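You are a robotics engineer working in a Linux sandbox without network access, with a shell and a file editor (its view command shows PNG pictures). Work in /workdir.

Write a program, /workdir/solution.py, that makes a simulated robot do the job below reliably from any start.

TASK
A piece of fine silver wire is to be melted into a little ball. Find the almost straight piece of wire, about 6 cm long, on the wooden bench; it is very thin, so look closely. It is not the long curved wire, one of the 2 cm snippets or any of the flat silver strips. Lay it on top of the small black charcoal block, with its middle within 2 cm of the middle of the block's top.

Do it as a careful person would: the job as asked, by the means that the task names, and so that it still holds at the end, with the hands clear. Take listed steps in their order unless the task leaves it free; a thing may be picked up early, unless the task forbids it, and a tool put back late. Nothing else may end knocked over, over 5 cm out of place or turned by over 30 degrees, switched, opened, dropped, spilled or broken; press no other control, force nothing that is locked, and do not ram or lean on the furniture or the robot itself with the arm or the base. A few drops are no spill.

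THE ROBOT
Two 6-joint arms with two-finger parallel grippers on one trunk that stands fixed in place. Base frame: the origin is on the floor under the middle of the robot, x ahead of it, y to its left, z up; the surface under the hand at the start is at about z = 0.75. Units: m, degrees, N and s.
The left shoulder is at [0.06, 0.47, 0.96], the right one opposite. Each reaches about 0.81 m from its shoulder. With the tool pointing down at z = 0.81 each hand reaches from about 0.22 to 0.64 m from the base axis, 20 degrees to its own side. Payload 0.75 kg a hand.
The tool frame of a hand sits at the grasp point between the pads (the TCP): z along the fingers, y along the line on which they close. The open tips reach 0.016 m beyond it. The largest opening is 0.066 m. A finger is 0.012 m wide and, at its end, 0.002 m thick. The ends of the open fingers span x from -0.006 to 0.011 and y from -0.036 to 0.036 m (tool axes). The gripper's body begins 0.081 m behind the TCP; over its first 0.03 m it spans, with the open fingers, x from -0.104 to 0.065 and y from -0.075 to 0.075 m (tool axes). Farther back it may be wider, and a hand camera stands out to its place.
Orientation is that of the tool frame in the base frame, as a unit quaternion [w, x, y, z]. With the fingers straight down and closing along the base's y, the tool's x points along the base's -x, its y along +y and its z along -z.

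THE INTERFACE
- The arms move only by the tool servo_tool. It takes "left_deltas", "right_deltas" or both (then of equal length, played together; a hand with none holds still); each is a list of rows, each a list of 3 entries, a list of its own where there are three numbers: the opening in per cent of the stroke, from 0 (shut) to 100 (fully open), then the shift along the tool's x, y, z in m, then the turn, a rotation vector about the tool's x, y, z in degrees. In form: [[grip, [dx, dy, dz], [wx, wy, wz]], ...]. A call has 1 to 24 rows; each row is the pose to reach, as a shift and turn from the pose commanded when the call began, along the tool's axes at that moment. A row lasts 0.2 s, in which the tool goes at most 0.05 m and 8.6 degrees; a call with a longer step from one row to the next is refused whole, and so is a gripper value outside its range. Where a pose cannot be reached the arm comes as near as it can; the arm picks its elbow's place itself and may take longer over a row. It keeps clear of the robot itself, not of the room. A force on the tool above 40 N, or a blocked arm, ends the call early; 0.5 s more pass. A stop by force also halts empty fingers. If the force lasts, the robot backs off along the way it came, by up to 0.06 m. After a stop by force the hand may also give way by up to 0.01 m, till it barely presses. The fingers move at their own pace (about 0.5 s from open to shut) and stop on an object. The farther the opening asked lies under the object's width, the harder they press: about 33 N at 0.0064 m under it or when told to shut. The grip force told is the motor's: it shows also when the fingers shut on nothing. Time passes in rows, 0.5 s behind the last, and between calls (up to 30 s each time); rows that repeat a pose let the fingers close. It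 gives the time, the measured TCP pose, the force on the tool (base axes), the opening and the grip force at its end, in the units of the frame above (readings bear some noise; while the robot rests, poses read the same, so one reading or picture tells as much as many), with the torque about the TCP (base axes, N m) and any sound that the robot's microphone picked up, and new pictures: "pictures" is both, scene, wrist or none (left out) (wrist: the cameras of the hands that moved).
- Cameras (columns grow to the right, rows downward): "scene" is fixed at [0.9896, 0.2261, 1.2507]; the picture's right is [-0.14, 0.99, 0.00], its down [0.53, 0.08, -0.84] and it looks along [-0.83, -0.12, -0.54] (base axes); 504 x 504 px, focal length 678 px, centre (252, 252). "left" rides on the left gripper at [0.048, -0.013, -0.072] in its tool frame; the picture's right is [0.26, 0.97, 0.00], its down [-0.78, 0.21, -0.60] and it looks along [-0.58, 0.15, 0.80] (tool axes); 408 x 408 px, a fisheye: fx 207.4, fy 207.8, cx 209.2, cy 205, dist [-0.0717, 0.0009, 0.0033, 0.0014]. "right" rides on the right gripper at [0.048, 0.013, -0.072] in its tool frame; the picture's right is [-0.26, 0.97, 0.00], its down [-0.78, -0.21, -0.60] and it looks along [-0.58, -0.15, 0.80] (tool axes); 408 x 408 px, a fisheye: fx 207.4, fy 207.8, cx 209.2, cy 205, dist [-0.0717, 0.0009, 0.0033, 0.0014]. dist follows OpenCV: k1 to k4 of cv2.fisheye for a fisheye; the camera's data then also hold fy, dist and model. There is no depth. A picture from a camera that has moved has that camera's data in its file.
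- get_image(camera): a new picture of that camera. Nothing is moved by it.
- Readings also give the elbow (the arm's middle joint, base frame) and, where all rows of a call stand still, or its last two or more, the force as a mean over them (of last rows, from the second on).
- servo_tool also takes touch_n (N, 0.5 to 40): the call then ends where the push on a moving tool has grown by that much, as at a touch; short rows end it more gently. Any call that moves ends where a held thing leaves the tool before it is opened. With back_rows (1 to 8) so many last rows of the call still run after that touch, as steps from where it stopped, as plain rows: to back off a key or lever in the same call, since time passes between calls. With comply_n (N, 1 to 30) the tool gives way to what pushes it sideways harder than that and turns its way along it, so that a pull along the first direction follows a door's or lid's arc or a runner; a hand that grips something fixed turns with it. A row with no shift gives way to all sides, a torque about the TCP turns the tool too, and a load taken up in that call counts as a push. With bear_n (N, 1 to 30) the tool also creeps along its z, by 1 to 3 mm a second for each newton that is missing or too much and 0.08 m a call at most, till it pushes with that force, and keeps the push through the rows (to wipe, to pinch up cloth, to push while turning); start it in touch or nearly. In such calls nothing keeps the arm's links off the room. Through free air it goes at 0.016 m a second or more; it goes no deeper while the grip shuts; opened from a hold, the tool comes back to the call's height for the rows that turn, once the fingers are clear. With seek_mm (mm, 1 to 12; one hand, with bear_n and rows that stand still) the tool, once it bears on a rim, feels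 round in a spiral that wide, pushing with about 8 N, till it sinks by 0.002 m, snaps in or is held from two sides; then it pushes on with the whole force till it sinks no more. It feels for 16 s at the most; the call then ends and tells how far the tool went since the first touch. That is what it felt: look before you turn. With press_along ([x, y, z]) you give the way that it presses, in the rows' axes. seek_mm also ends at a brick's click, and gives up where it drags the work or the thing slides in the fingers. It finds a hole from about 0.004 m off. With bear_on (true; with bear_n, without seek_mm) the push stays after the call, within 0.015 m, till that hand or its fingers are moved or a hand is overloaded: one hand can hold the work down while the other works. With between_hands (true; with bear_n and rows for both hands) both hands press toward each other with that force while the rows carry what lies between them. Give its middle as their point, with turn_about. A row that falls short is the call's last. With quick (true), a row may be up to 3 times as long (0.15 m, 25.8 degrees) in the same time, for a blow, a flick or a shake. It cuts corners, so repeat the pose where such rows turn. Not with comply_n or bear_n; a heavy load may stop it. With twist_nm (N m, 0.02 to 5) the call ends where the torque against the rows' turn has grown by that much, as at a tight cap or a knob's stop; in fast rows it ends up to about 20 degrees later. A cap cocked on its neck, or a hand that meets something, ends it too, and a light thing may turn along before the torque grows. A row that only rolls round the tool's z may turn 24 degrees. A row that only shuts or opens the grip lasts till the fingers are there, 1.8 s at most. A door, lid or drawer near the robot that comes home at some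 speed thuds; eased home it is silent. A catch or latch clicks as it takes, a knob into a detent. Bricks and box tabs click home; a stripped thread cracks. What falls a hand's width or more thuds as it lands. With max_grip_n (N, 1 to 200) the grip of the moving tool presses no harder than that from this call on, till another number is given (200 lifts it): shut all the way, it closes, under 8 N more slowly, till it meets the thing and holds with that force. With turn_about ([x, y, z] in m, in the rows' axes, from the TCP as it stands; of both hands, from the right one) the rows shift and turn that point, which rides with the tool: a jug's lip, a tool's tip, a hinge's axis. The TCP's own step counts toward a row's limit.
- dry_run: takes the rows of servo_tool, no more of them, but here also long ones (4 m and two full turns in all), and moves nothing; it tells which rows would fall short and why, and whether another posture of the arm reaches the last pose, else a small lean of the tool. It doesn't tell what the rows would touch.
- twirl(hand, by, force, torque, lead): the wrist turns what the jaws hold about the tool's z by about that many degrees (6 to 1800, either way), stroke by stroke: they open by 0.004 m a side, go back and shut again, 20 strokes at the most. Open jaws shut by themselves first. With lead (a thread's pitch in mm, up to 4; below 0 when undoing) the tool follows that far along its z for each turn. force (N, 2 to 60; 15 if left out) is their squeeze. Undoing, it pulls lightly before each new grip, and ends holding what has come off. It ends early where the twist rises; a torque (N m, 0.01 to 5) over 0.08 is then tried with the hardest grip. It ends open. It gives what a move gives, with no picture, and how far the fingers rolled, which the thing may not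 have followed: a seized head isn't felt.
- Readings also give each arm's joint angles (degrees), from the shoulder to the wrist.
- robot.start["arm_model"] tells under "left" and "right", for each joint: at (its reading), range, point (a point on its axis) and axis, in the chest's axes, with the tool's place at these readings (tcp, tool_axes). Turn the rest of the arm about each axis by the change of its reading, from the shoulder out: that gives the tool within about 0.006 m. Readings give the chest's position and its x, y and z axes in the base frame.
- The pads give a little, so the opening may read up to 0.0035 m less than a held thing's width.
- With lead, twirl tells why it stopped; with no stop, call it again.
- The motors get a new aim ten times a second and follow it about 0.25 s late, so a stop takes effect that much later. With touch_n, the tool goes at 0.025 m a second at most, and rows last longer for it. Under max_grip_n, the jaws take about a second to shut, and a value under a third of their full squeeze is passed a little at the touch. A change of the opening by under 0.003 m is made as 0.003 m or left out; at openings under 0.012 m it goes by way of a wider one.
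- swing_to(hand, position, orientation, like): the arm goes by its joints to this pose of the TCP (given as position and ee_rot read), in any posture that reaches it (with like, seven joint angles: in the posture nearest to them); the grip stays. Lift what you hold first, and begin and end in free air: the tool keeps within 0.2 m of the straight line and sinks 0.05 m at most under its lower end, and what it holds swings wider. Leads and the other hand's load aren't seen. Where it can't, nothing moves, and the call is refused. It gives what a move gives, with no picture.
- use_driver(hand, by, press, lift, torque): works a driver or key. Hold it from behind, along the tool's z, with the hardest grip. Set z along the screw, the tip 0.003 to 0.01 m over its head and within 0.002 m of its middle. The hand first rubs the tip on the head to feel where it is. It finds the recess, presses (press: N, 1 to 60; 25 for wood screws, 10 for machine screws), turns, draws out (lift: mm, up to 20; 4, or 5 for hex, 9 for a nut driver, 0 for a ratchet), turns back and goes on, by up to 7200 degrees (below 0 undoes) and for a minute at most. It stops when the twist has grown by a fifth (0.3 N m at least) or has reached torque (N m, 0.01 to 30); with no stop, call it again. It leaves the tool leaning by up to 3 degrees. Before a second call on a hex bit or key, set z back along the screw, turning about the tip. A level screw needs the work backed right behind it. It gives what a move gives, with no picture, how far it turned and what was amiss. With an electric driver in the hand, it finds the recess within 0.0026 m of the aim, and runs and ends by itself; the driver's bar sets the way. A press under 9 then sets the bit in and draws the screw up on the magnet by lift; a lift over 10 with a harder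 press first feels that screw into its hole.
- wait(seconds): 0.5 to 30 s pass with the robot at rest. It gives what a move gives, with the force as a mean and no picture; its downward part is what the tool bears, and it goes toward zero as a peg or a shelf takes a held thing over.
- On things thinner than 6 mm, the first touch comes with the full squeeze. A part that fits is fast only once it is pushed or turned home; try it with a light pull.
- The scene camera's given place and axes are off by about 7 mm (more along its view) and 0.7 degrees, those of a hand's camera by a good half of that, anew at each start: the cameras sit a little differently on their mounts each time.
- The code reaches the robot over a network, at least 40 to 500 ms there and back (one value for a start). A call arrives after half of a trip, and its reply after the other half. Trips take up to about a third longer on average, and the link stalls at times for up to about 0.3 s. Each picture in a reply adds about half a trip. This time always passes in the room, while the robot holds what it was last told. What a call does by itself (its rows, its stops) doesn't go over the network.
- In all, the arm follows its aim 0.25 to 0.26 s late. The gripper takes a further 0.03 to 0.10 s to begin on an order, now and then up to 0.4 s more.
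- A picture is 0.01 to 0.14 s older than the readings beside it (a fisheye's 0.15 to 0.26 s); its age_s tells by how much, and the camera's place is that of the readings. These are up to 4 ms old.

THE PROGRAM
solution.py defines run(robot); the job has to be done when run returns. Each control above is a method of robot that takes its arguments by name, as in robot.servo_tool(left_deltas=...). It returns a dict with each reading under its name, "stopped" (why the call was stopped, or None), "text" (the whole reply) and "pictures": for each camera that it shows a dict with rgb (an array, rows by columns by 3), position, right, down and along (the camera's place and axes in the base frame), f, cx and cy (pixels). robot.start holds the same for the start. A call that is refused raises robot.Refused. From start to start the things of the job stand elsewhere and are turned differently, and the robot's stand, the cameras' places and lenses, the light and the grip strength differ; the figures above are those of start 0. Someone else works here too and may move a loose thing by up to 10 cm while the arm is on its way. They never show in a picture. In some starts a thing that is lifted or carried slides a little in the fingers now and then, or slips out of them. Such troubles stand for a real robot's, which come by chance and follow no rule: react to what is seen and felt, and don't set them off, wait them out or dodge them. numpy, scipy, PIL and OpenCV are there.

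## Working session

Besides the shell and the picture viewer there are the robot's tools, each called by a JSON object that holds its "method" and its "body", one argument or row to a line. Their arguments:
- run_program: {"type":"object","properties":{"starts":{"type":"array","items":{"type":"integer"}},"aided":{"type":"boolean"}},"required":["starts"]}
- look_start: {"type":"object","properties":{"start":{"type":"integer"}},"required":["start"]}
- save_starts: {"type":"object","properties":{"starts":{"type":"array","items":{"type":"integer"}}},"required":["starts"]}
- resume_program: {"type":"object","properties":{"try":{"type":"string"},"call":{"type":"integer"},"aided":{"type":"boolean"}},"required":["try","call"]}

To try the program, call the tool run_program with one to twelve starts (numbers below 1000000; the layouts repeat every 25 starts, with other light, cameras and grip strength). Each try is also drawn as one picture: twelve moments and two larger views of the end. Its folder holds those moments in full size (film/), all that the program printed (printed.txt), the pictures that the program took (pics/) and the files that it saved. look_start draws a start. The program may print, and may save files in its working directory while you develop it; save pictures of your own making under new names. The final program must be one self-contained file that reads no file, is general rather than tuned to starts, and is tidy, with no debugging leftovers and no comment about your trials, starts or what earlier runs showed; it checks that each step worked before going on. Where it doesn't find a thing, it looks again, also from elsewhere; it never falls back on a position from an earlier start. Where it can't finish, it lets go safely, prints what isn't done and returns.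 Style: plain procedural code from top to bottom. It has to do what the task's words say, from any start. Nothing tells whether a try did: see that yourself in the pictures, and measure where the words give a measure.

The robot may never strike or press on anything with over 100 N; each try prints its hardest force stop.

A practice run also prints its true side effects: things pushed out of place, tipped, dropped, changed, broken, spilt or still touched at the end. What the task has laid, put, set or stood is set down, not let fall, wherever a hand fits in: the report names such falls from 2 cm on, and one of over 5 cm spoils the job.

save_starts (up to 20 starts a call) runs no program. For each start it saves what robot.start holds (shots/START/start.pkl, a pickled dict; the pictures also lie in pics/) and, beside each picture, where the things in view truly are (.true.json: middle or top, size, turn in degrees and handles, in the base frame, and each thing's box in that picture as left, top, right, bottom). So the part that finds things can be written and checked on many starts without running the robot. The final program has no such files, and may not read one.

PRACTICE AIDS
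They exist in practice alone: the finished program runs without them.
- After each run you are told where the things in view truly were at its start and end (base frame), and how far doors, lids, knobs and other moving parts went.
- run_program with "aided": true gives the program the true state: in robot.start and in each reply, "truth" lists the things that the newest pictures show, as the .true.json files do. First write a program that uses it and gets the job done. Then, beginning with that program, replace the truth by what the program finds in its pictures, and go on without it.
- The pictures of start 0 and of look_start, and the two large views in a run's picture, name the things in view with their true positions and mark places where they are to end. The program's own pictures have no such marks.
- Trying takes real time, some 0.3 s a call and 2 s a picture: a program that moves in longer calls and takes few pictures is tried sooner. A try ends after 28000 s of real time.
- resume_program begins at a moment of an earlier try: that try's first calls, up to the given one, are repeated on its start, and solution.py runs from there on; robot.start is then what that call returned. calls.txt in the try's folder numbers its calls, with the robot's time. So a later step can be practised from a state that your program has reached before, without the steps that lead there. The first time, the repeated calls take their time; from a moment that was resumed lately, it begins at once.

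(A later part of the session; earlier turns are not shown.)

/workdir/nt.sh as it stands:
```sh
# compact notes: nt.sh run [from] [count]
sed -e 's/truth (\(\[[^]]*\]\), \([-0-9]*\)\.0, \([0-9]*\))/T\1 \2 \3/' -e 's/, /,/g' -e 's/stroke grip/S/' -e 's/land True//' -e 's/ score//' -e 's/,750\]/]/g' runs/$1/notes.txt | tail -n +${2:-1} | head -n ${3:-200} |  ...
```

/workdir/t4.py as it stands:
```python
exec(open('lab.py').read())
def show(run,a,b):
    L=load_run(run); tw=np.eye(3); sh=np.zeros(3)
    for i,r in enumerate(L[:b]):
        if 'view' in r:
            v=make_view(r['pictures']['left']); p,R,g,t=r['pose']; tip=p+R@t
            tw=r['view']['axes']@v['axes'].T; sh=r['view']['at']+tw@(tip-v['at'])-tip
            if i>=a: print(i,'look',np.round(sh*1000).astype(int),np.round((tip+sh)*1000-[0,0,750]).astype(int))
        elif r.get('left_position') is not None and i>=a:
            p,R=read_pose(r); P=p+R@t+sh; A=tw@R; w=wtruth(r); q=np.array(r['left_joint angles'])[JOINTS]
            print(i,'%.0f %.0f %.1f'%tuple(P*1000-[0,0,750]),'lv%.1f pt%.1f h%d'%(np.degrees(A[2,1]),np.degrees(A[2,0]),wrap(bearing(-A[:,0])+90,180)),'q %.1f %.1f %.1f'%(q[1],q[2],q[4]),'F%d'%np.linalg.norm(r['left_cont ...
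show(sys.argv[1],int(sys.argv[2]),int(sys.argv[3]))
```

```bash
cd /workdir; sh nt.sh 052_start34; sh nt.sh 052_start59; python3 t4.py 052_start34 118 130;  python3 t4.py 052_start59 110 122; python3 t4.py 058_start8 53 62; tail -3 runs/052_start34/printed.txt
```

```text
tips [ 6.7 -0.8 10.4] 0.7
survey 8 block [596,85] 0 0.48 torch [579,-15] edge 249
guesses 0.71[515,41] 0.51[470,268] 0.49[530,-103] 0.47[375,140]
  look [517,49] -66 1 0.43 miss [-6,5] 1 T[520,36] -90 0
  look2 [517,49] -66 1 0.43 miss [-6,5] 1 T[520,36] -90 0
  look22 [517,49] -66 1 0.43 miss [-6,5] 1 T[520,36] -90 0
  look [455,267] 39 1 0.49 miss [-12,10] -4 T[520,36] -90 0
  look2 [455,267] 39 1 0.49 miss [-12,10] -4 T[520,36] -90 0
  look22 [476,269] 42 1 0.49 miss [4,-3] -1 T[520,36] -90 0
STOPPED 66 stopped in row 6 (left hand): the force on the tool passed its limit a
  look [526,-97] -4 -1 0.04 miss [-4,6] -4 T[520,36] -90 0
  look2 [526,-97] -4 -1 0.04 miss [-4,6] -4 T[520,36] -90 0
  look [373,169] -81 -1 0.07 miss [-29,-2] 9 T[520,36] -90 0
  look2 [365,159] -91 1 0.15 miss [-19,-10] -1 T[520,36] -90 0
  look22 [366,141] -92 -1 0.17 miss [-1,-9] -2 T[520,36] -90 0
survey 8 block [594,85] 0 0.48 torch [582,-12] edge 249
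guesses 0.59[518,39] 0.47[370,-61] 0.45[469,335] 0.41[553,101]
  look [514,57] -77 1 0.08 miss [-19,4] -9 T[520,36] -90 0
  look2 [514,57] -77 1 0.08 miss [-19,4] -9 T[520,36] -90 0
  look22 [516,40] -67 1 0.27 miss [-2,0] 1 T[520,36] -90 0
  look [371,-57] -92 1 0.32 miss [-4,1] -2 T[520,36] -90 0
  look2 [371,-57] -92 1 0.32 miss [-4,1] -2 T[520,36] -90 0
  look22 [371,-57] -92 1 0.32 miss [-4,1] -2 T[520,36] -90 0
  look [471,330] 0 1 0.38 miss [2,-5] 0 T[520,36] -90 0
  look2 [472,330] 0 1 0.45 miss [3,-5] 0 T[520,36] -90 0
  look22 [472,330] 0 1 0.46 miss [3,-5] 0 T[520,36] -90 0
  look [553,104] -87 -1 0.21 miss [-3,0] 0 T[520,36] -90 0
  look2 [552,108] -83 -1 0.24 miss [-8,0] 4 T[520,36] -90 0
  look22 [552,108] -83 -1 0.24 miss [-8,0] 4 T[520,36] -90 0
survey 8 block [575,168] 0 0.5 torch [579,-14] edge 249
guesses 0.63[518,37] 0.41[371,-51] 0.38[578,-79] 0.30[337,-84]
  look [522,33] -70 1 0.02 miss [5,2] -5 T[520,36] -90 0
  look2 [517,39] -66 1 0.45 miss [-3,0] -1 T[520,36] -90 0
  look22 [517,39] -66 1 0.45 miss [-3,0] -1 T[520,36] -90 0
  look [370,-63] 91 -1 0.37 miss [-11,0] 3 T[520,36] -90 0
  look2 [370,-63] 91 -1 0.37 miss [-11,0] 3 T[520,36] -90 0
  look22 [370,-63] 91 -1 0.37 miss [-11,0] 3 T[520,36] -90 0
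Not done: the short wire was not found on the bench
tips [ 5.6 -1.2 11.3] 1.0
survey 8 block [595,87] 0 0.65 torch [578,-11] edge 250
guesses 0.79[517,41] 0.54[525,-100] 0.43[457,291] 0.43[461,300]
  look [509,60] -82 1 0.08 miss [-21,1] -14 T[520,35] -90 0
  look2 [520,34] -67 1 0.14 miss [7,0] 0 T[520,35] -90 0
  look22 [516,40] -66 1 0.47 miss [0,0] 2 T[520,35] -90 0
STOPPED 50 stopped in row 6 (left hand): the force on the tool passed its limit a
  look [532,-96] -9 -1 0.06 miss [7,4] -9 T[520,35] -90 0
STOPPED 55 stopped in row 4 (left hand): the force on the tool passed its limit a
  look [458,291] 47 -1 0.21 miss [1,-1] 2 T[520,35] -90 0
  look2 [464,298] 46 -1 0.26 miss [10,0] 1 T[520,35] -90 0
  look22 [467,301] 45 -1 0.38 miss [15,0] 0 T[520,35] -90 0
  look [470,304] 38 1 0.28 miss [10,-3] -2 T[520,35] -90 0
  look2 [470,304] 38 1 0.28 miss [10,-3] -2 T[520,35] -90 0
  look22 [469,303] 38 1 0.29 miss [8,-3] -2 T[520,35] -90 0
survey 8 block [594,87] 0 0.61 torch [580,-10] edge 251
guesses 0.61[517,40] 0.56[523,-101] 0.44[488,284] 0.43[442,279]
  look [517,29] -66 1 0.08 miss [10,-5] 2 T[520,35] -90 0
  look2 [521,34] -70 1 0.09 miss [6,1] -2 T[520,35] -90 0
  look22 [516,41] -67 1 0.39 miss [-2,0] 1 T[520,35] -90 0
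  look [511,-99] 8 1 0.05 miss [-12,2] 5 T[520,35] -90 0
STOPPED 128 stopped in row 4 (left hand): the force on the tool passed its limit a
STOPPED 130 stopped in row 4 (left hand): the force on the tool passed its limit a
  look [472,266] 37 1 0.31 miss [-23,-1] -8 T[520,35] -90 0
  look2 [476,269] 40 1 0.43 miss [-19,-2] -5 T[520,35] -90 0
  look22 [476,269] 40 1 0.43 miss [-19,-2] -5 T[520,35] -90 0
  look [429,277] 48 1 0.11 miss [-11,7] 6 T[520,35] -90 0
  look2 [460,292] 44 1 0.13 miss [22,-3] 2 T[520,35] -90 0
  look22 [460,292] 44 1 0.13 miss [22,-3] 2 T[520,35] -90 0
survey 8 block [558,136] 0 0.77 torch [577,-11] edge 251
guesses 0.85[516,42] 0.46[583,212] 0.41[478,274] 0.36[586,68]
  look [511,43] -64 -1 0.05 miss [-2,-5] 3 T[520,35] -90 0
  look2 [520,35] -67 1 0.13 miss [9,0] 1 T[520,35] -90 0
  look22 [516,41] -66 1 0.47 miss [1,0] 2 T[520,35] -90 0
  look [583,215] -83 1 0.27 miss [-4,0] -1 T[520,35] -90 0
  look2 [583,215] -83 1 0.27 miss [-4,0] -1 T[520,35] -90 0
  look22 [583,215] -83 1 0.27 miss [-4,0] -1 T[520,35] -90 0
  look [475,268] 40 1 0.44 miss [-7,-3] -2 T[520,35] -90 0
  look2 [475,268] 40 1 0.44 miss [-7,-3] -3 T[520,35] -90 0
  look22 [475,268] 40 1 0.44 miss [-7,-3] -3 T[520,35] -90 0
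  look [585,96] -92 1 0.22 miss [-28,2] -9 T[520,35] -90 0
  look2 [585,96] -92 1 0.23 miss [-28,2] -9 T[520,35] -90 0
  look22 [585,95] -92 1 0.24 miss [-27,2] -9 T[520,35] -90 0
Not done: the short wire was not found on the bench
118 428 100 110.6 lv-22.5 pt2.9 h83 q 33.5 80.9 60.0 F14 None
119 474 78 111.0 lv-31.1 pt0.7 h-83 q 35.7 80.3 48.7 F9 None
120 518 58 111.1 lv-36.8 pt0.4 h-67 q 38.5 78.2 36.3 F16 None
121 517 56 33.7 lv-36.7 pt0.0 h-67 q 46.6 79.5 29.8 F5 None
122 look [-2 16 -5] [511  63  39]
123 509 77 30.7 lv-36.7 pt0.2 h-67 q 47.2 83.0 32.5 F5 None
124 look [-13  -8 -15] [497  53  21]
125 497 55 38.0 lv-39.1 pt7.9 h-70 q 44.9 83.7 33.1 F19 None
126 521 59 40.8 lv-37.1 pt-0.1 h-66 q 44.6 80.9 26.1 F7 None
127 look [-10  -8 -14] [524  59  42]
128 526 57 182.3 lv-37.4 pt-0.7 h-66 q 32.3 73.9 40.1 F7 ('520 36', -90, 0)
129 478 26 180.9 lv-31.1 pt2.6 h-78 q 35.6 65.1 55.3 F19 ('520 36', -90, 0)
110 388 120 107.6 lv-12.0 pt6.4 h71 q 31.6 81.5 68.6 F14 None
111 431 101 112.8 lv-22.8 pt2.8 h82 q 33.0 81.0 59.8 F9 None
112 474 82 111.0 lv-31.1 pt1.2 h-83 q 35.2 81.0 48.5 F11 None
113 516 58 108.7 lv-36.6 pt0.3 h-67 q 37.9 79.6 35.0 F16 None
114 519 59 30.0 lv-36.5 pt-0.1 h-67 q 46.6 80.1 29.1 F8 None
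115 look [ 3 18 -8] [516  66  33]
116 510 80 32.7 lv-36.9 pt-0.1 h-67 q 44.1 87.7 26.4 F18 None
117 look [-13  -7 -14] [494  55  27]
118 519 58 39.8 lv-36.7 pt-0.2 h-67 q 44.3 81.5 24.9 F16 None
119 look [-10  -6 -14] [522  60  39]
120 520 58 179.9 lv-37.1 pt0.1 h-67 q 31.8 74.9 39.9 F7 ('520 35', -90, 0)
121 519 24 179.5 lv-29.1 pt7.8 h-59 q 41.0 54.9 56.1 F23 ('520 35', -90, 0)
53 522 149 0.8 lv-0.1 pt-0.7 h-59 q 55.5 57.3 67.7 F21 ('525 87', 52, 0)
54 524 148 13.6 lv-1.0 pt-0.9 h-59 q 53.9 57.9 67.7 F29 ('525 87', 52, 0)
55 523 149 28.9 lv-0.7 pt-0.9 h-59 q 52.3 57.9 69.6 F7 ('525 87', 52, 0)
56 532 115 30.6 lv-0.5 pt-2.6 h-82 q 58.6 45.1 75.0 F30 ('525 87', 52, 0)
57 538 76 31.2 lv0.2 pt-4.4 h75 q 69.6 23.3 84.4 F29 ('525 87', 52, 0)
58 look [ 0 -8  9] [532  75  32]
59 545 97 35.9 lv-0.3 pt-5.2 h75 q 64.1 33.3 78.4 F38 ('525 87', 52, 0)
60 look [ 0 -8  9] [546  97  36]
61 536 78 39.4 lv0.1 pt-4.7 h75 q 68.4 24.2 84.0 F30 ('525 87', 52, 0)
Not done: the wire is not seen to lie on the block; the short wire was not found on the bench
```

```bash
cd /workdir; ls; cat build.sh; wc src/*.py; cat src/head.py src/cam.py
```

```text
agg.py
build.sh
cases.py
ed.py
evalres.npy
evalset.py
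exp1.py
exp10.py
exp11.py
exp12.py
exp13.py
exp14.py
exp15.py
exp16.py
exp17.py
exp18.py
exp19.py
exp2.py
exp20.py
exp21.py
exp22.py
exp23.py
exp24.py
exp25.py
exp26.py
exp27.py
exp28.py
exp3.py
exp4.py
exp5.py
exp6.py
exp7.py
exp8.py
exp9.py
exp_common.py
exp_h.py
exp_j.py
exp_k.py
lab.py
mkset.py
nt.sh
o.png
pics
replay.py
runs
set1.pkl
shots
show.sh
showset.py
solution.py
src
src_bak050
st.py
start0
t.png
t1.py
t10.py
t11.py
t12.py
t13.py
t14.py
t2.py
t3.py
t4.py
t5.py
t6.py
t7.py
t8.py
t9.py
t_arm.py
t_life.py
t_probe.py
t_scan.py
t_scan2.py
t_scan3.py
t_scan4.py
t_scan5.py
t_tips.py
tmp
tools.py
vis.py
cd /workdir
if [ "$1" = final ]; then cat src/head.py src/cam.py src/find.py src/arm.py src/plan.py src/job.py | grep -v '# dev$' > solution.py
else cat src/head.py src/cam.py src/find.py src/arm.py src/plan.py src/job.py src/tail.py > solution.py; fi
python3 -c "import solution"
  215  1208  9725 src/arm.py
  160  1046  8500 src/cam.py
   61   173  3445 src/dev.py
   36   131  2565 src/exp_cage.py
   27   109  2008 src/exp_fast.py
   33   127  2263 src/exp_grip.py
   40   129  2777 src/exp_level.py
   20    52   777 src/exp_res.py
   20    58  1239 src/exp_span.py
   25    70  1554 src/exp_tilt.py
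  231  1619 12183 src/find.py
   59   183  1543 src/head.py
  440  3061 24997 src/job.py
  130   960  7379 src/plan.py
   29    79   959 src/tail.py
 1526  9005 81914 total
"""Lays the short silver wire on the charcoal block.

The wire is too thin to be pinched off the bench. The left hand therefore slides it under its fingertips, round
the other things, until one end stands out over the bench's near edge, takes it by that end and lays it on the block.
"""
import re

import cv2
import numpy as np
from scipy import ndimage, sparse
from scipy.optimize import least_squares
from scipy.sparse.csgraph import dijkstra
from scipy.spatial.transform import Rotation

BENCH_Z = 0.75
WIRE_LENGTH, WIRE_BOW = 0.058, 0.0024
BLOCK = np.array([0.07, 0.034, 0.02])
UP = np.array([0.0, 0.0, 1.0])


class Stuck(Exception):
    """The job cannot go on."""


# ---------------------------------------------------------------- geometry

def turn(vector):
    return Rotation.from_rotvec(vector).as_matrix()


def rotation(matrix):
    return Rotation.from_matrix(matrix).as_rotvec()


def unit(heading):
    return np.array([np.cos(np.radians(heading)), np.sin(np.radians(heading)), 0.0])


def bearing(vector):
    return np.degrees(np.arctan2(vector[1], vector[0]))


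def wrap(angle, period=360):
    return (angle + period / 2) % period - period / 2


def level(point, z=BENCH_Z):
    return np.array([point[0], point[1], z])


def blur(image, sigma):
    return cv2.GaussianBlur(image, (0, 0), sigma)


def disc(radius):
    return cv2.getStructuringElement(cv2.MORPH_ELLIPSE, (2 * radius + 1, 2 * radius + 1))


MAP = np.dstack(np.meshgrid(np.arange(200, 750) / 1000, np.arange(-250, 420) / 1000, [BENCH_Z], indexing='ij'))


# ---------------------------------------------------------------- cameras

def make_view(picture):
    """A picture with its camera, its log colours (brightness, red-blue, green) and the pixels that show wood."""
    axes = Rotation.from_matrix(np.array([picture['right'], picture['down'], picture['along']], float).T).as_matrix()
    view = dict(rgb=np.asarray(picture['rgb']), at=np.array(picture['position'], float), axes=axes,
                f=np.array([picture['f'], picture.get('fy', picture['f'])]),
                c=np.array([picture['cx'], picture['cy']]) - 0.5,
                dist=np.array(picture['dist']) if picture.get('model') == 'fisheye' else None)
    view['told'] = view['at']
    logs = np.log(blur(view['rgb'].astype(np.float32), 0.8) + 4)
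    view['colour'] = np.dstack([logs.mean(2), logs[..., 0] - logs[..., 2], logs[..., 1] - logs[..., ::2].mean(2)])
    places = MAP[70:380:4, 170:490:4]
    off_centre = np.linalg.norm(project(view, places) - view['c'], axis=2)
    middle = sample(view, view['colour'], places)[off_centre < max(view['c'][1] - 5, np.percentile(off_centre, 1))]
    view['colour'] -= np.median(middle[middle[:, 0] > np.percentile(middle[:, 0], 90) - 0.7], 0)
    view['light'] = np.log(view['rgb'].astype(np.float32).mean(2) + 6)
    view['plain'] = (np.abs(view['colour']) < [0.9, 0.3, 0.1]).all(2).astype(np.float32)
    view['clear'] = np.pad(np.ones(np.array(logs.shape[:2]) - 4, np.float32), 2)
    view['wood'] = (np.abs(view['colour']) < [0.5, 0.3, 0.08]).all(2).astype(np.float32)
    return view


def project(view, points):
    local = (points - view['at']) @ view['axes']
    radius = np.hypot(local[..., 0], local[..., 1]) + 1e-9
    angle = np.arctan2(radius, local[..., 2])
    if view['dist'] is None:
        spread = np.tan(np.minimum(angle, 1.4))
    else:
        spread = angle * np.polyval(np.r_[view['dist'][::-1], 1], np.minimum(angle, 1.6) ** 2)
    return local[..., :2] * (spread / radius)[..., None] * view['f'] + view['c']


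def sample(view, image, points, mode=cv2.INTER_LINEAR):
    pixels = project(view, points).astype(np.float32)
    return cv2.remap(image, pixels[..., 0], pixels[..., 1], mode)


def pixel_size(view, points):
    """How much of the bench one pixel covers there."""
    offset = points - view['at']
    return (offset ** 2).sum(-1) / np.abs(offset[..., 2]) / view['f'][0]


def wood_grain(view):
    """The wood's grain as seen from above, and where the view shows it."""
    seen = sample(view, cv2.erode(view['wood'], disc(2)), MAP) > 0.99
    seen = (seen & (pixel_size(view, MAP) < 0.0035)).astype(np.float32)
    light = sample(view, view['colour'][..., 0], MAP)

    def smooth(image, sigma):
        return blur(image * seen, sigma) / (blur(seen, sigma) + 1e-4)

    grain = smooth(light, 1) - smooth(light, 5)
    return np.clip(grain / np.sqrt(smooth(grain ** 2, 8) + 1e-5), -2, 2) * seen, seen


def match_grain(view, reference, reach):
    """Patches of the view's grain: where they seem to be, where the reference has them, and how sharply."""
    grain, seen = wood_grain(view)
    half = 24 if reach > 8 else 16
    wide, matches = half + reach, []
    for i in range(wide, grain.shape[0] - wide, 16):
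        for j in range(wide, grain.shape[1] - wide, 16):
            box = np.s_[i - half:i + half + 1, j - half:j + half + 1]
            if seen[box].mean() < 0.6 or reference[1][box].mean() < 0.5:
                continue
            fit = cv2.matchTemplate(reference[0][i - wide:i + wide + 1, j - wide:j + wide + 1], grain[box], cv2.TM_CCORR)
            fit /= np.sqrt((grain[box] ** 2).sum() * grain[box].size * 0.8)
            a, b = np.unravel_index(fit.argmax(), fit.shape)
            if fit[a, b] < 0.3 or min(a, b) == 0 or max(a, b) == 2 * reach:
                continue
            before, after = np.array([fit[a - 1, b], fit[a, b - 1]]), np.array([fit[a + 1, b], fit[a, b + 1]])
            peak = 2 * fit[a, b] - before - after + 1e-6
            shift = np.array([a, b]) - reach + (after - before) / 2 / peak
            matches.append(np.r_[MAP[i, j], MAP[i, j, :2] + shift / 1000, np.sqrt(peak) * fit[a, b]])
    return np.array(matches)


def register(view, reference, reaches):
    """Corrects the camera's pose till its picture of the grain fits the reference; None if it does not fit."""
    view, at, axes, change = dict(view), view['at'], view['axes'], np.zeros(6)
    for reach in reaches:
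        matches = match_grain(view, reference, reach)
        if len(matches) < 8:
            return None
        local = (matches[:, :3] - view['at']) @ view['axes']
        weight = matches[:, 5:] / np.median(matches[:, 5:])

        def misses(x):
            rays, eye = local @ (turn(x[3:]) @ axes).T, at + x[:3]
            return eye[:2] + rays[:, :2] * ((BENCH_Z - eye[2]) / rays[:, 2:]) - matches[:, 3:5]

        for scale in (reach * 0.0004, reach * 0.0002, max(reach * 0.0001, 0.0005)):
            change = least_squares(lambda x: np.r_[(misses(x) * weight).ravel() / scale, x[:3] / 0.015, x[3:] / 0.08],
                                   change, loss='cauchy', x_scale=[0.01] * 3 + [0.05] * 3).x
        view['at'], view['axes'] = at + change[:3], turn(change[3:]) @ axes
    agree = np.linalg.norm(misses(change), axis=1) < 0.0015
    view['agree'] = (int(agree.sum()), len(agree))  # dev
    return view if agree.sum() >= 8 and agree.mean() > 0.5 else None


def true_up(scene, views):
    """Corrects the scene camera's tilt, which distorts the map, by fitting it together with the hand's views."""
    grain = wood_grain(scene)
    matches = [match_grain(view, grain, 4) for view in views]

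    def moved(view, change):
        return dict(view, at=view['at'] + change[:3], axes=turn(change[3:]) @ view['axes'])

    def seems(points, view, change):
        rays, eye = (points - view['at']) @ turn(change[3:]).T, view['at'] + change[:3]
        return eye[:2] + rays[:, :2] * ((BENCH_Z - eye[2]) / rays[:, 2:])

    def misses(x):
        first, *changes = x.reshape(-1, 6)
        parts = [first[:3] / 0.006, first[3:] / 0.01]
        for view, match, change in zip(views, matches, changes):
            miss = seems(match[:, :3], view, change) - seems(np.c_[match[:, 3:5], match[:, 2]], scene, first)
            scale = 0.0005 * (1 + change[2] / (view['at'][2] - BENCH_Z))
            parts += [(miss * match[:, 5:]).ravel() / np.median(match[:, 5]) / scale, (view['at'] + change[:3] - view['told']) / 0.02]
        return np.concatenate(parts)

    fit = least_squares(misses, np.zeros(6 * len(views) + 6), loss='soft_l1', x_scale=0.01).x.reshape(-1, 6)
    return [moved(view, change) for view, change in zip([scene] + views, fit)]


def find_fingertips(view):
    """The middle between the open fingers' ends, from their corners in a view that is given in tool axes."""
    light = view['rgb'].astype(np.float32).mean(2)
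    places, corners = np.array([[0, -0.033, 0], [0, 0.033, 0]]), []
    for place, edges in zip(places, ((171, 93), (116, 30.5))):
        guess = project(view, place + [0.009, 0, 0.015])
        spots = np.dstack(np.meshgrid(*[np.arange(-22, 22.1, 0.5) + middle for middle in guess]))

        def shade(offset):
            return cv2.remap(light, (spots + offset[:2]).astype(np.float32), None, cv2.INTER_LINEAR)

        score = 1
        for edge, outward in zip(edges, (90, -90)):
            along, across = unit(edge), unit(edge + outward)
            score *= np.maximum(sum(shade(along * t + across) - shade(along * t - across) for t in range(2, 14)), 0)
        corners.append(spots[np.unravel_index(score.argmax(), score.shape)])
    fit = least_squares(lambda x: (project(view, places + x) - corners).ravel(), [0.009, 0, 0.015], x_scale=0.001)
    return fit.x - [0.005, 0, 0], np.abs(fit.fun).max()


def clear_of_fingers(view, tip, axes, gap):
    """The pixels of a hand camera's picture that show neither its fingers nor its black rim."""
    clear = np.zeros(view['rgb'].shape[:2], np.float32)
    cv2.circle(clear, tuple(view['c'].round().astype(int).tolist()), 209, 1, -1)
    for side, edges in ((-1, (163 + gap * 190, 135, 91 + gap * 200)), (1, (98 - gap * 150, 60, 28 - gap * 60))):
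        corner = project(view, tip + axes @ [0.005, side * gap / 2, 0]) + [-2 * side, -5]
        wedge = [corner] + [corner + 900 * unit(edge)[:2] for edge in edges]
        cv2.fillPoly(clear, [np.round(wedge).astype(np.int32)], 0)
    clear[:2] = clear[-2:] = clear[:, :2] = clear[:, -2:] = 0
    return clear
```

```bash
cd /workdir; cat src/find.py src/arm.py
```

```text
# ---------------------------------------------------------------- what is on the bench

def shown(view, points):
    return sample(view, view['clear'], points) > 0.99


def median(image, size):
    """A median filter for values between 0 and 1."""
    return blur(cv2.medianBlur(np.clip(image * 255, 0, 255).astype(np.uint8), size).astype(np.float32), 1.5) / 255


def solid(mask, radius):
    mask = cv2.morphologyEx(mask.astype(np.uint8), cv2.MORPH_CLOSE, disc(3))
    return cv2.morphologyEx(mask, cv2.MORPH_OPEN, disc(radius))


def find_bulky(views):
    """The cells of the map where most views show no wood: thick things, and what lies beyond the bench."""
    weights = [shown(view, MAP) / pixel_size(view, MAP) for view in views]
    wood = sum(weight * sample(view, view['wood'], MAP) for view, weight in zip(views, weights))
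    return solid(wood <= 0.3 * sum(weights), 2) > 0


def find_shiny(views):
    """How clearly each cell shows metal: it stands out from the wood and, unlike the grain, differs between views."""
    details, weights = [], []
    for view in views:
        light = sample(view, view['light'], MAP, cv2.INTER_CUBIC) / 5.6
        covered = cv2.dilate(solid(sample(view, view['wood'], MAP) < 0.5, 8), disc(4))
        size = pixel_size(view, MAP)
        details.append(np.clip((light - median(light, 15)) * 5.6, -0.4, 0.4))
        weights.append((shown(view, MAP) & (size < 0.0028) & (covered == 0)) / (size * 1000) ** 2)
    weights = np.array(weights) / np.maximum(sum(weights), 1e-6)
    power = (weights * np.square(details)).sum(0)
    change = np.sqrt(np.maximum(power - (weights * details).sum(0) ** 2, 0))
    return sum(share * sign / np.maximum(median(sign * 4, 41) / 4, floor)
               for share, sign, floor in ((0.6, change, 0.01), (0.4, np.sqrt(power), 0.025))).astype(np.float32)


def find_small(shiny):
    """The cells under small and thin things: 1 where they show clearly, less where it may be grain."""
    smooth = blur(np.minimum(shiny, 6), 0.8)
    groups, count = ndimage.label(smooth > 2.5, np.ones((3, 3)))
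    mass = ndimage.sum_labels(np.clip(shiny - 2.5, 0, 3), groups, np.arange(count + 1))
    small = np.where(groups > 0, np.interp(mass[groups], [10, 45], [0, 1]), 0)
    return np.maximum(small, ndimage.binary_dilation(small > 0.7, np.ones((3, 3)), 12, smooth > 1.75))


def patch(middle, heading, along, across):
    """Points about the middle: columns run along the heading, rows to its left."""
    return middle + np.asarray(along)[None, :, None] * unit(heading) + np.asarray(across)[:, None, None] * unit(heading + 90)


def read_map(image, points):
    cells = ((points - MAP[0, 0]) * 1000).astype(np.float32)
    return cv2.remap(np.asarray(image, np.float32), cells[..., 1], cells[..., 0], cv2.INTER_LINEAR, borderMode=cv2.BORDER_REPLICATE)


def footprint(views, looks, heights, unseen):
    """How much each cell has a look at all these heights, as under an upright thing."""
    total, weights = 1e-3 * unseen, 1e-3
    for view in views:
        layers, image = [MAP + height * UP for height in heights], looks(view['colour']).astype(np.float32)
        weight = np.min([shown(view, layer) for layer in layers], 0) / (pixel_size(view, MAP) * 1000) ** 2
        total, weights = total + weight * np.min([sample(view, image, layer) for layer in layers], 0), weights + weight
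    return (total / weights).astype(np.float32)


def dark_grey(colour):
    return np.clip(-colour[..., 0] / 0.8, 0, 0.5) + np.clip(-colour[..., 1] / 0.2, -0.3, 0.5)


def teal(colour):
    return (colour[..., 1] < -0.7) & (colour[..., 2] > 0.15)


def find_block(views):
    """The dark grey oblong of the block's size, with bench on at least three sides: its middle, heading and score."""
    grey = footprint(views, dark_grey, (0.002, 0.01, 0.018), 0.4)
    top = footprint(views, lambda colour: colour[..., 0], (BLOCK[2],), 0)
    mottled = np.clip(np.abs(blur(top, 1) - median((top + 3) / 4, 15) * 4 + 3) / 0.1, 0, 1) * (grey > 0.4)
    offsets = np.dstack(np.mgrid[-50:51, -50:51]) / 1000
    best = dict(score=-1)
    for heading in range(-90, 90, 5):
        along, across = offsets @ unit(heading)[:2], offsets @ unit(heading + 90)[:2]

        def mean(left, right, low, high, image=grey):
            inside = (along > left) & (along < right) & (across > low) & (across < high)
            return cv2.filter2D(image, -1, inside / inside.sum())

        a, b = BLOCK[:2] / 2
        sides = np.sort([mean(a, a + 0.009, -b, b), mean(-a - 0.009, -a, -b, b),
                         mean(-a, a, b, b + 0.009), mean(-a, a, -b - 0.009, -b)], 0)
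        score = mean(-a, a, -b, b) - 0.6 * sides.mean(0) - 0.4 * sides[2]
        score *= 0.5 + mean(0.006 - a, a - 0.006, 0.006 - b, b - 0.006, mottled)
        cell = np.unravel_index(score.argmax(), score.shape)
        if score[cell] > best['score']:
            best = dict(at=MAP[cell], heading=heading, score=float(score[cell]))
    return best


def top_of(block, margin=0):
    """A millimetre patch on the block's top."""
    along, across = (np.arange(-half - margin, half + margin + 1) / 1000 for half in (31, 13))
    return patch(block['at'] + BLOCK[2] * UP, block['heading'], along, across)


def mottling(view, points):
    return blur(sample(view, view['colour'][..., 0], points), 1.2)


def recognise_block(view, block):
    """The block with its place corrected, if its mottled top shows within 8 mm of where it stood; else None."""
    points = top_of(block, 8)
    light, seen, best = mottling(view, points), shown(view, points), (0, None)
    for i, j in np.ndindex(17, 17):
        box = np.s_[i:i + 27, j:j + 63]
        if seen[box].mean() > 0.3:
            best = max(best, (np.corrcoef(light[box][seen[box]], block['top'][seen[box]])[0, 1], (i + 13, j + 31)))
    note('  block seen %.2f' % best[0], best[1] and mm(level(points[best[1]]) - block['at']))  # dev
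    return dict(block, at=level(points[best[1]])) if best[0] > 0.65 else None


def find_torch(views):
    """Where the blowtorch stands, by its teal tank; None if it is not seen."""
    tank = blur(footprint(views, teal, (0.024, 0.092), 0), 8)
    return MAP[np.unravel_index(tank.argmax(), tank.shape)] if tank.max() > 0.05 else None


def find_edge(views):
    """The bench's near edge as a point on it and the heading that leads in over the bench."""
    points = []
    for view in views:
        light, wood = sample(view, view['light'], MAP[:200]), sample(view, view['wood'], MAP[:200]) > 0.5
        seen = shown(view, MAP[:200]) & (pixel_size(view, MAP[:200]) < 0.002)
        for j in range(150, 500, 4):
            i = np.argmax(np.convolve(wood[:, j], np.ones(25), 'valid') > 23)
            if i >= 8 and seen[i - 8:i + 8, j].all():
                points.append(MAP[i - 4 + np.gradient(light[:, j])[i - 4:i + 4].argmax(), j])
    if len(points) < 20:
        raise Stuck("the bench's edge was not found")
    x, y, _ = np.array(points).T
    fit = least_squares(lambda line: line[0] + line[1] * y - x, [np.median(x), 0], loss='cauchy', f_scale=0.001).x
    return dict(at=level([fit[0], 0]), heading=-np.degrees(np.arctan(fit[1])))


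def arc(wire, along):
    """Points of the wire, so far along it from its middle."""
    along = np.asarray(along, float)[..., None]
    bow = wire['side'] * WIRE_BOW * (2 * along / WIRE_LENGTH) ** 2
    return wire['at'] + along * unit(wire['heading']) + bow * unit(wire['heading'] + 90)


def thin_lines(view, points, bare):
    """How much each point of a half-millimetre patch looks like a thin line along its rows, and where it is seen.

    Only wood counts as a ground for the line, except in the bare cells of the map.
    """
    light = sample(view, view['light'], points, cv2.INTER_CUBIC)
    ground = np.maximum(sample(view, view['plain'], points), read_map(bare, points))
    seen = cv2.erode(ground * sample(view, view['clear'], points), np.ones((1, 3))) > 0.9
    middle = points[len(points) // 2, points.shape[1] // 2]
    near = int(np.clip(round(3400 * np.linalg.norm(view['at'] - middle) / view['f'][0]), 3, 5))
    sides = [np.roll(cv2.blur(light, (7, 1)), shift, 0) for shift in (near, -near, near + 3, -near - 3)]
    darkest = np.minimum(np.minimum(*sides[:2]), np.minimum(*sides[2:]) + 0.04)
    lightest = np.maximum(np.maximum(*sides[:2]), np.maximum(*sides[2:]) - 0.04)
    line = cv2.dilate(np.maximum(np.maximum(darkest - light, light - lightest), 0), np.ones((2, 5)))
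    noise = sum(np.roll(cv2.blur(line, (3, 7)), shift, 0) for shift in (7, -7)) / 2
    line = np.minimum(line / np.maximum(4 * noise, 0.2), 1)
    return line, np.roll(seen, near + 3, 0) & np.roll(seen, -near - 3, 0)


def runs_on(lines, wire, step):
    """How strongly a line goes on past the ends of this arc, straight or round a bend, as on the long wire."""
    along, across = np.arange(0.003, 0.016, step), np.arange(-10, 11) * step
    ends = [max(lines(patch(arc(wire, end * WIRE_LENGTH / 2), wire['heading'] + 90 - 90 * end + bend, along, across))[8:13].mean(1).max()
                for bend in range(-50, 51, 10)) for end in (1, -1)]
    return 0.6 * max(min(ends) - 0.3, 0) + 0.2 * max(max(ends) - 0.3, 0)


def find_wires(lines, middle, reach, headings, step):
    """Arcs of the short wire's length and bow that have a line on them but none beside or beyond them, best first."""
    found, span = [], np.arange(-reach - 0.042, reach + 0.042, step)
    for heading in headings:
        points = patch(middle, heading, span, span)
        line = cv2.blur(lines(points), (round(0.005 / step), 1))
        near = np.linalg.norm(points - middle, axis=2) < reach
        for side in (1, -1):
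            def part(along):
                across = side * WIRE_BOW * (2 * along / WIRE_LENGTH) ** 2
                return np.roll(line, (-round(across / step), -round(along / step)), (0, 1))

            quarters = [sum(part((k + i - 5.5) * WIRE_LENGTH / 12) for i in range(3)) / 3 for k in (0, 3, 6, 9)]
            on = 0.6 * np.mean(quarters, 0) + 0.4 * np.min(quarters, 0)
            beside = np.mean([np.roll(on, round(shift / step), 0) for shift in (-0.0045, -0.003, 0.003, 0.0045)], 0)
            beyond = cv2.dilate(np.maximum(*[part(end * 0.0335) + part(end * 0.0385) for end in (1, -1)]) / 2, np.ones((3, 1)))
            score = np.where(near, on - beside - 0.5 * np.maximum(beyond - beside, 0), -1)
            for _ in range(3):
                i, j = np.unravel_index(score.argmax(), score.shape)
                found.append(dict(at=points[i, j].copy(), heading=heading, side=side, score=float(score[i, j])))
                score[np.ix_(np.abs(span - span[i]) < 0.004, np.abs(span - span[j]) < 0.03)] = -1
    wires = []
    for wire in sorted(found, key=lambda wire: -wire['score']):
        taken = [arc(other, np.linspace(-0.04, 0.04, 41)) for other in wires]
        if len(wires) < 12 and all(np.linalg.norm(points - wire['at'], axis=1).min() > 0.003 for points in taken):
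            wires.append(dict(wire, score=wire['score'] - runs_on(lines, wire, step)))
    return sorted(wires, key=lambda wire: -wire['score'])


def along_arc(lines, wire, along):
    """The strength of the line at these places along the arc, less that of a doubtful one."""
    points = arc(wire, along) + np.arange(-20, 21)[:, None, None] * 0.0005 * unit(wire['heading'] + 90)
    return lines(points, 0.45)[19:22].max(0) - 0.45


def fit_ends(lines, wire):
    """Shifts the wire along its arc to where the line begins and ends."""
    along = np.arange(-84, 85) * 0.0005
    gain = np.convolve(along_arc(lines, wire, along), np.abs(along) <= WIRE_LENGTH / 2, 'same')
    shift = np.average(along, weights=np.exp(3 * (gain - gain.max())))
    bend = np.degrees(8 * wire['side'] * WIRE_BOW * shift / WIRE_LENGTH ** 2)
    return dict(wire, at=arc(wire, shift), heading=wire['heading'] + bend)


def shiny_lines(shiny, points):
    """The same for a millimetre patch of the map."""
    metal = np.minimum(read_map(shiny, points), 8)
    sides = np.maximum(*[np.roll(cv2.blur(metal, (5, 1)), shift, 0) for shift in (2, -2)])
    return cv2.dilate(np.clip((metal - sides - 0.4) / (0.6 + 0.35 * sides), 0, 1), np.ones((1, 3)))


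# ---------------------------------------------------------------- the left arm

JOINTS = [0, 1, 3, 4, 5, 6]
DEAD_BAND = np.array([0.3, 2.4, 0.7, 0.5, 0.7, 0.5])
SAG = np.array([0, -0.9, 0, 0, -0.2, 0])
SHOULDER = np.eye(6)[1]
PRESS = 6
arm = {}


def read_pose(reply, hand='left'):
    w, x, y, z = reply[hand + '_ee_rot']
    return np.array(reply[hand + '_position'], float), Rotation.from_quat([x, y, z, w]).as_matrix()


def tool_axes(heading, lean=0.0, roll=0.0):
    """Fingers down, closing across the heading; a lean points them toward the heading, a roll to its left."""
    return Rotation.from_euler('ZYX', [heading, -lean, roll], degrees=True).as_matrix() @ np.diag([-1.0, 1.0, -1.0])


def forward(angles):
    """Tool position, tool axes and Jacobian (per degree) at these joint angles."""
    model = arm['model']
    axes, origin, links = np.eye(3), np.zeros(3), []
    for joint, angle in zip(JOINTS, angles):
        axis = np.array(model['axis'][joint]) / np.linalg.norm(model['axis'][joint])
        point = np.array(model['point'][joint])
        links.append((axes @ axis, axes @ point + origin))
        bend = turn(axis * np.radians(angle - model['at'][joint]))
        origin = origin + axes @ (point - bend @ point)
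        axes = axes @ bend
    tcp = axes @ np.array(model['tcp']) + origin
    jacobian = np.radians([np.r_[np.cross(axis, tcp - point), axis] for axis, point in links]).T
    return tcp + arm['chest'], axes @ Rotation.from_matrix(np.array(model['tool_axes']).T).as_matrix(), jacobian


def inverse(position, axes, angles):
    angles = np.array(angles, float)
    for _ in range(25):
        at, turned, jacobian = forward(angles)
        step = np.linalg.solve(jacobian, np.r_[position - at, rotation(axes @ turned.T)])
        angles += step * min(1, 20 / (np.abs(step).max() + 1e-9))
        if np.abs(step).max() < 1e-4:
            break
    return angles


def joints():
    return inverse(*read_pose(arm['reply']), np.array(arm['reply']['left_joint angles'])[JOINTS])


def command_joints():
    return inverse(*arm['command'], joints())


def tip_pose():
    """Where the middle of the fingertips truly is, and the tool's true axes."""
    position, axes = read_pose(arm['reply'])
    return position + axes @ arm['tip'] + arm['shift'], arm['twist'] @ axes


def shoulder_place():
    return arm['chest'] + arm['model']['point'][1]


def wrist_place(tip, axes):
    """Where the wrist has to be for this pose of the fingertips, from the shoulder."""
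    return tip - arm['shift'] - arm['twist'].T @ axes @ (arm['tip'] + [0, 0, 0.2]) - shoulder_place()


def joints_for(tip, axes):
    wrist, axes = wrist_place(tip, axes), arm['twist'].T @ axes
    wrist *= min(1, 0.602 / np.linalg.norm(wrist))
    guess = [-bearing(wrist), 30, 95, 0, 55, wrap(bearing(-axes[:, 0]) - bearing(wrist))]
    return inverse(shoulder_place() + wrist + 0.2 * axes[:, 2], axes, guess)


def play(robot, poses, **options):
    """Sends (grip, position, axes) rows, and keeps track of the pose that is commanded."""
    (position, axes), (grip, at, turned) = arm['command'], poses[0]
    spin = rotation(turned @ axes.T)
    shares = np.linspace(0, 1, int(max(np.linalg.norm(at - position) / 0.045, np.linalg.norm(spin) / 0.14)) + 2)[1:-1]
    poses = [(grip, position + share * (at - position), turn(share * spin) @ axes) for share in shares] + poses
    for first in range(0, len(poses), 24):
        position, axes = arm['command']
        part = poses[first:first + 24]
        rows = [[grip, list(axes.T @ (at - position)), list(np.degrees(rotation(axes.T @ turned)))]
                for grip, at, turned in part]
        arm['reply'] = robot.servo_tool(left_deltas=rows, **options)
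        arm['command'], arm['grip'] = part[-1][1:], part[-1][0]
        if arm['reply']['stopped']:
            arm['command'] = read_pose(arm['reply'])
            arm['holding'] &= 'left the tool' not in arm['reply']['stopped']
            return False
        short = re.search(r'out of reach.*?row (\d+)', arm['reply']['text'])
        if short and 'bear_n' in options:
            arm['command'] = part[int(short[1]) - 1][1:]
            return False
    return True


def move_joints(robot, angles, grip, step=0.03, hold=1, ahead=0, **options):
    """Moves the command to these joint angles; a first row takes it ahead by the joints' play."""
    limits = np.array(arm['model']['range'])[JOINTS].T + [[0.7], [-0.7]]
    start, angles = np.clip([command_joints() + ahead, angles], *limits)
    (position, axes, _), (at, turned, _) = forward(start), forward(angles)
    count = int(np.ceil(max(np.linalg.norm(at - position) / step, np.linalg.norm(rotation(turned @ axes.T)) / 0.11, 1)))
    shares = np.minimum(np.arange(int(np.abs(ahead).max() < 0.5), count + hold + 1) / count, 1)
    return play(robot, [(grip,) + forward(start + (angles - start) * share)[:2] for share in shares], **options)


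def steer(robot, goal, grip, **options):
    """One move to these joint angles, with each joint's sag and friction allowed for."""
    before = joints()
    way = np.sign(goal - before)
    moving = np.abs(goal - before) > [0.06, 0.12, 0.12, 0.18, 0.18, 0.36]
    command = command_joints()
    angles = np.where(moving, goal + arm['sag'] + way * DEAD_BAND / 2, command)
    ahead = moving * np.clip(angles - command - (goal - before), -DEAD_BAND, DEAD_BAND)
    free = move_joints(robot, angles, grip, ahead=ahead, **options)
    if free:
        arm['sag'] = np.clip(arm['sag'] + moving * np.clip(0.75 * (goal - joints()), -1.5, 1.5), -5, 5)
    return free


def go(robot, tip, axes, grip, **options):
    return steer(robot, joints_for(tip, axes), grip, **options)


def settle(robot, goal, grip, within=0.0012, **options):
    """Repeats the move till the fingertips are there, but not against something that holds them up."""
    (position, axes, _), sag, heights = forward(goal), arm['sag'].copy(), []
    for _ in range(6):
        free = steer(robot, goal, grip, **options)
        at, turned = read_pose(arm['reply'])
        miss = np.abs((at - position) * [1, 1, 0.6]).max()
        heights.append(at[2] - position[2])
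        if not free or (len(heights) > 2 and min(heights[-3:]) > 0.002 and np.ptp(heights[-3:]) < 0.001):
            arm['sag'] = sag
            return False
        if miss < within and np.abs(rotation(turned @ axes.T)).max() < 8 * within:
            break
    return miss < 3 * within


def pressing(force):
    return dict(bear_n=force, press_along=list(arm['command'][1].T @ [0, 0, -1.0]))


def touch_down(robot, tip, axes, grip):
    """Lands the fingertips there: the last millimetres by the shoulder alone, which keeps them from drifting."""
    goal = joints_for(tip, axes)
    if not settle(robot, goal - 0.7 * SHOULDER, grip, step=0.008):
        return False
    angles = command_joints()
    angles[1] = goal[1] + arm['sag'][1] + DEAD_BAND[1] / 2 + 0.8
    if not move_joints(robot, angles, grip, step=0.005):
        return False
    return play(robot, [(grip,) + arm['command']] * 4, **pressing(PRESS)) and tip_pose()[0][2] < BENCH_Z + 0.005


def drag_lead(way):
    """How far the command must run ahead of fingertips that slide this way: shift and turn."""
    outward = unit(bearing(tip_pose()[0] - shoulder_place()))
    sideways = np.cross([0, 0, 1], outward)
    inward = (1 - np.clip(way @ outward / 0.3, -1, 1)) / 2
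    return np.r_[-0.008 * inward * outward + 0.009 * (way @ sideways) * sideways,
                 np.radians(1.3 * inward * sideways + 0.55 * (way @ sideways) * outward)]


def slide_command(robot, change, count, **options):
    position, axes = arm['command']
    tip = position + axes @ arm['tip']
    poses = []
    for share in np.r_[np.arange(1, count + 1) / count, 1]:
        turned = turn(change[3:] * share) @ axes
        poses.append((arm['grip'], tip + change[:3] * share - turned @ arm['tip'], turned))
    return play(robot, poses, **options)


def drag(robot, path):
    """Slides the pressing fingertips through the (tip, axes) poses of the path."""
    lead, last = np.zeros(6), tip_pose()
    for tip, axes in path:
        at, turned = tip_pose()
        ahead = np.r_[(tip - last[0]) * [1, 1, 0], rotation(axes @ last[1].T)]
        behind = np.r_[(last[0] - at) * [1, 1, 0], rotation(last[1] @ turned.T)]
        way = ahead[:3] + behind[:3]
        wanted = drag_lead(way / max(np.linalg.norm(way), 0.003))
        change = ahead + 0.6 * behind + wanted - lead
        change[3:] = arm['twist'].T @ change[3:]
        count = int(np.ceil(max(np.linalg.norm(change[:3]) / 0.003, np.linalg.norm(change[3:]) / 0.04, 1)))
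        if not slide_command(robot, change, count, **pressing(PRESS)):
            return False
        lead, last = wanted, (tip, axes)
    return True


def slack():
    """How the command differs from the measured pose: shift of the fingertips over the bench, and turn."""
    (position, axes), (at, turned) = arm['command'], read_pose(arm['reply'])
    return np.r_[(position + axes @ arm['tip'] - at - turned @ arm['tip']) * [1, 1, 0], rotation(axes @ turned.T)]


def lift_off(robot, rest):
    """Takes the pull off the fingertips, then raises them by the shoulder alone, so that nothing is dragged."""
    slide_command(robot, rest - slack(), 2, **pressing(3))
    arm['command'] = np.r_[arm['command'][0][:2], read_pose(arm['reply'])[0][2]], arm['command'][1]
    free = move_joints(robot, command_joints() - 4 * SHOULDER, arm['grip'], step=0.008)
    angles, arm['sag'][1] = command_joints(), SAG[1]
    lag = joints()[1] + SAG[1] - DEAD_BAND[1] / 2 - angles[1]
    arm['command'] = arm['command'][0] + [0, 0, lag * forward(angles)[2][2, 1]], arm['command'][1]
    return free
```

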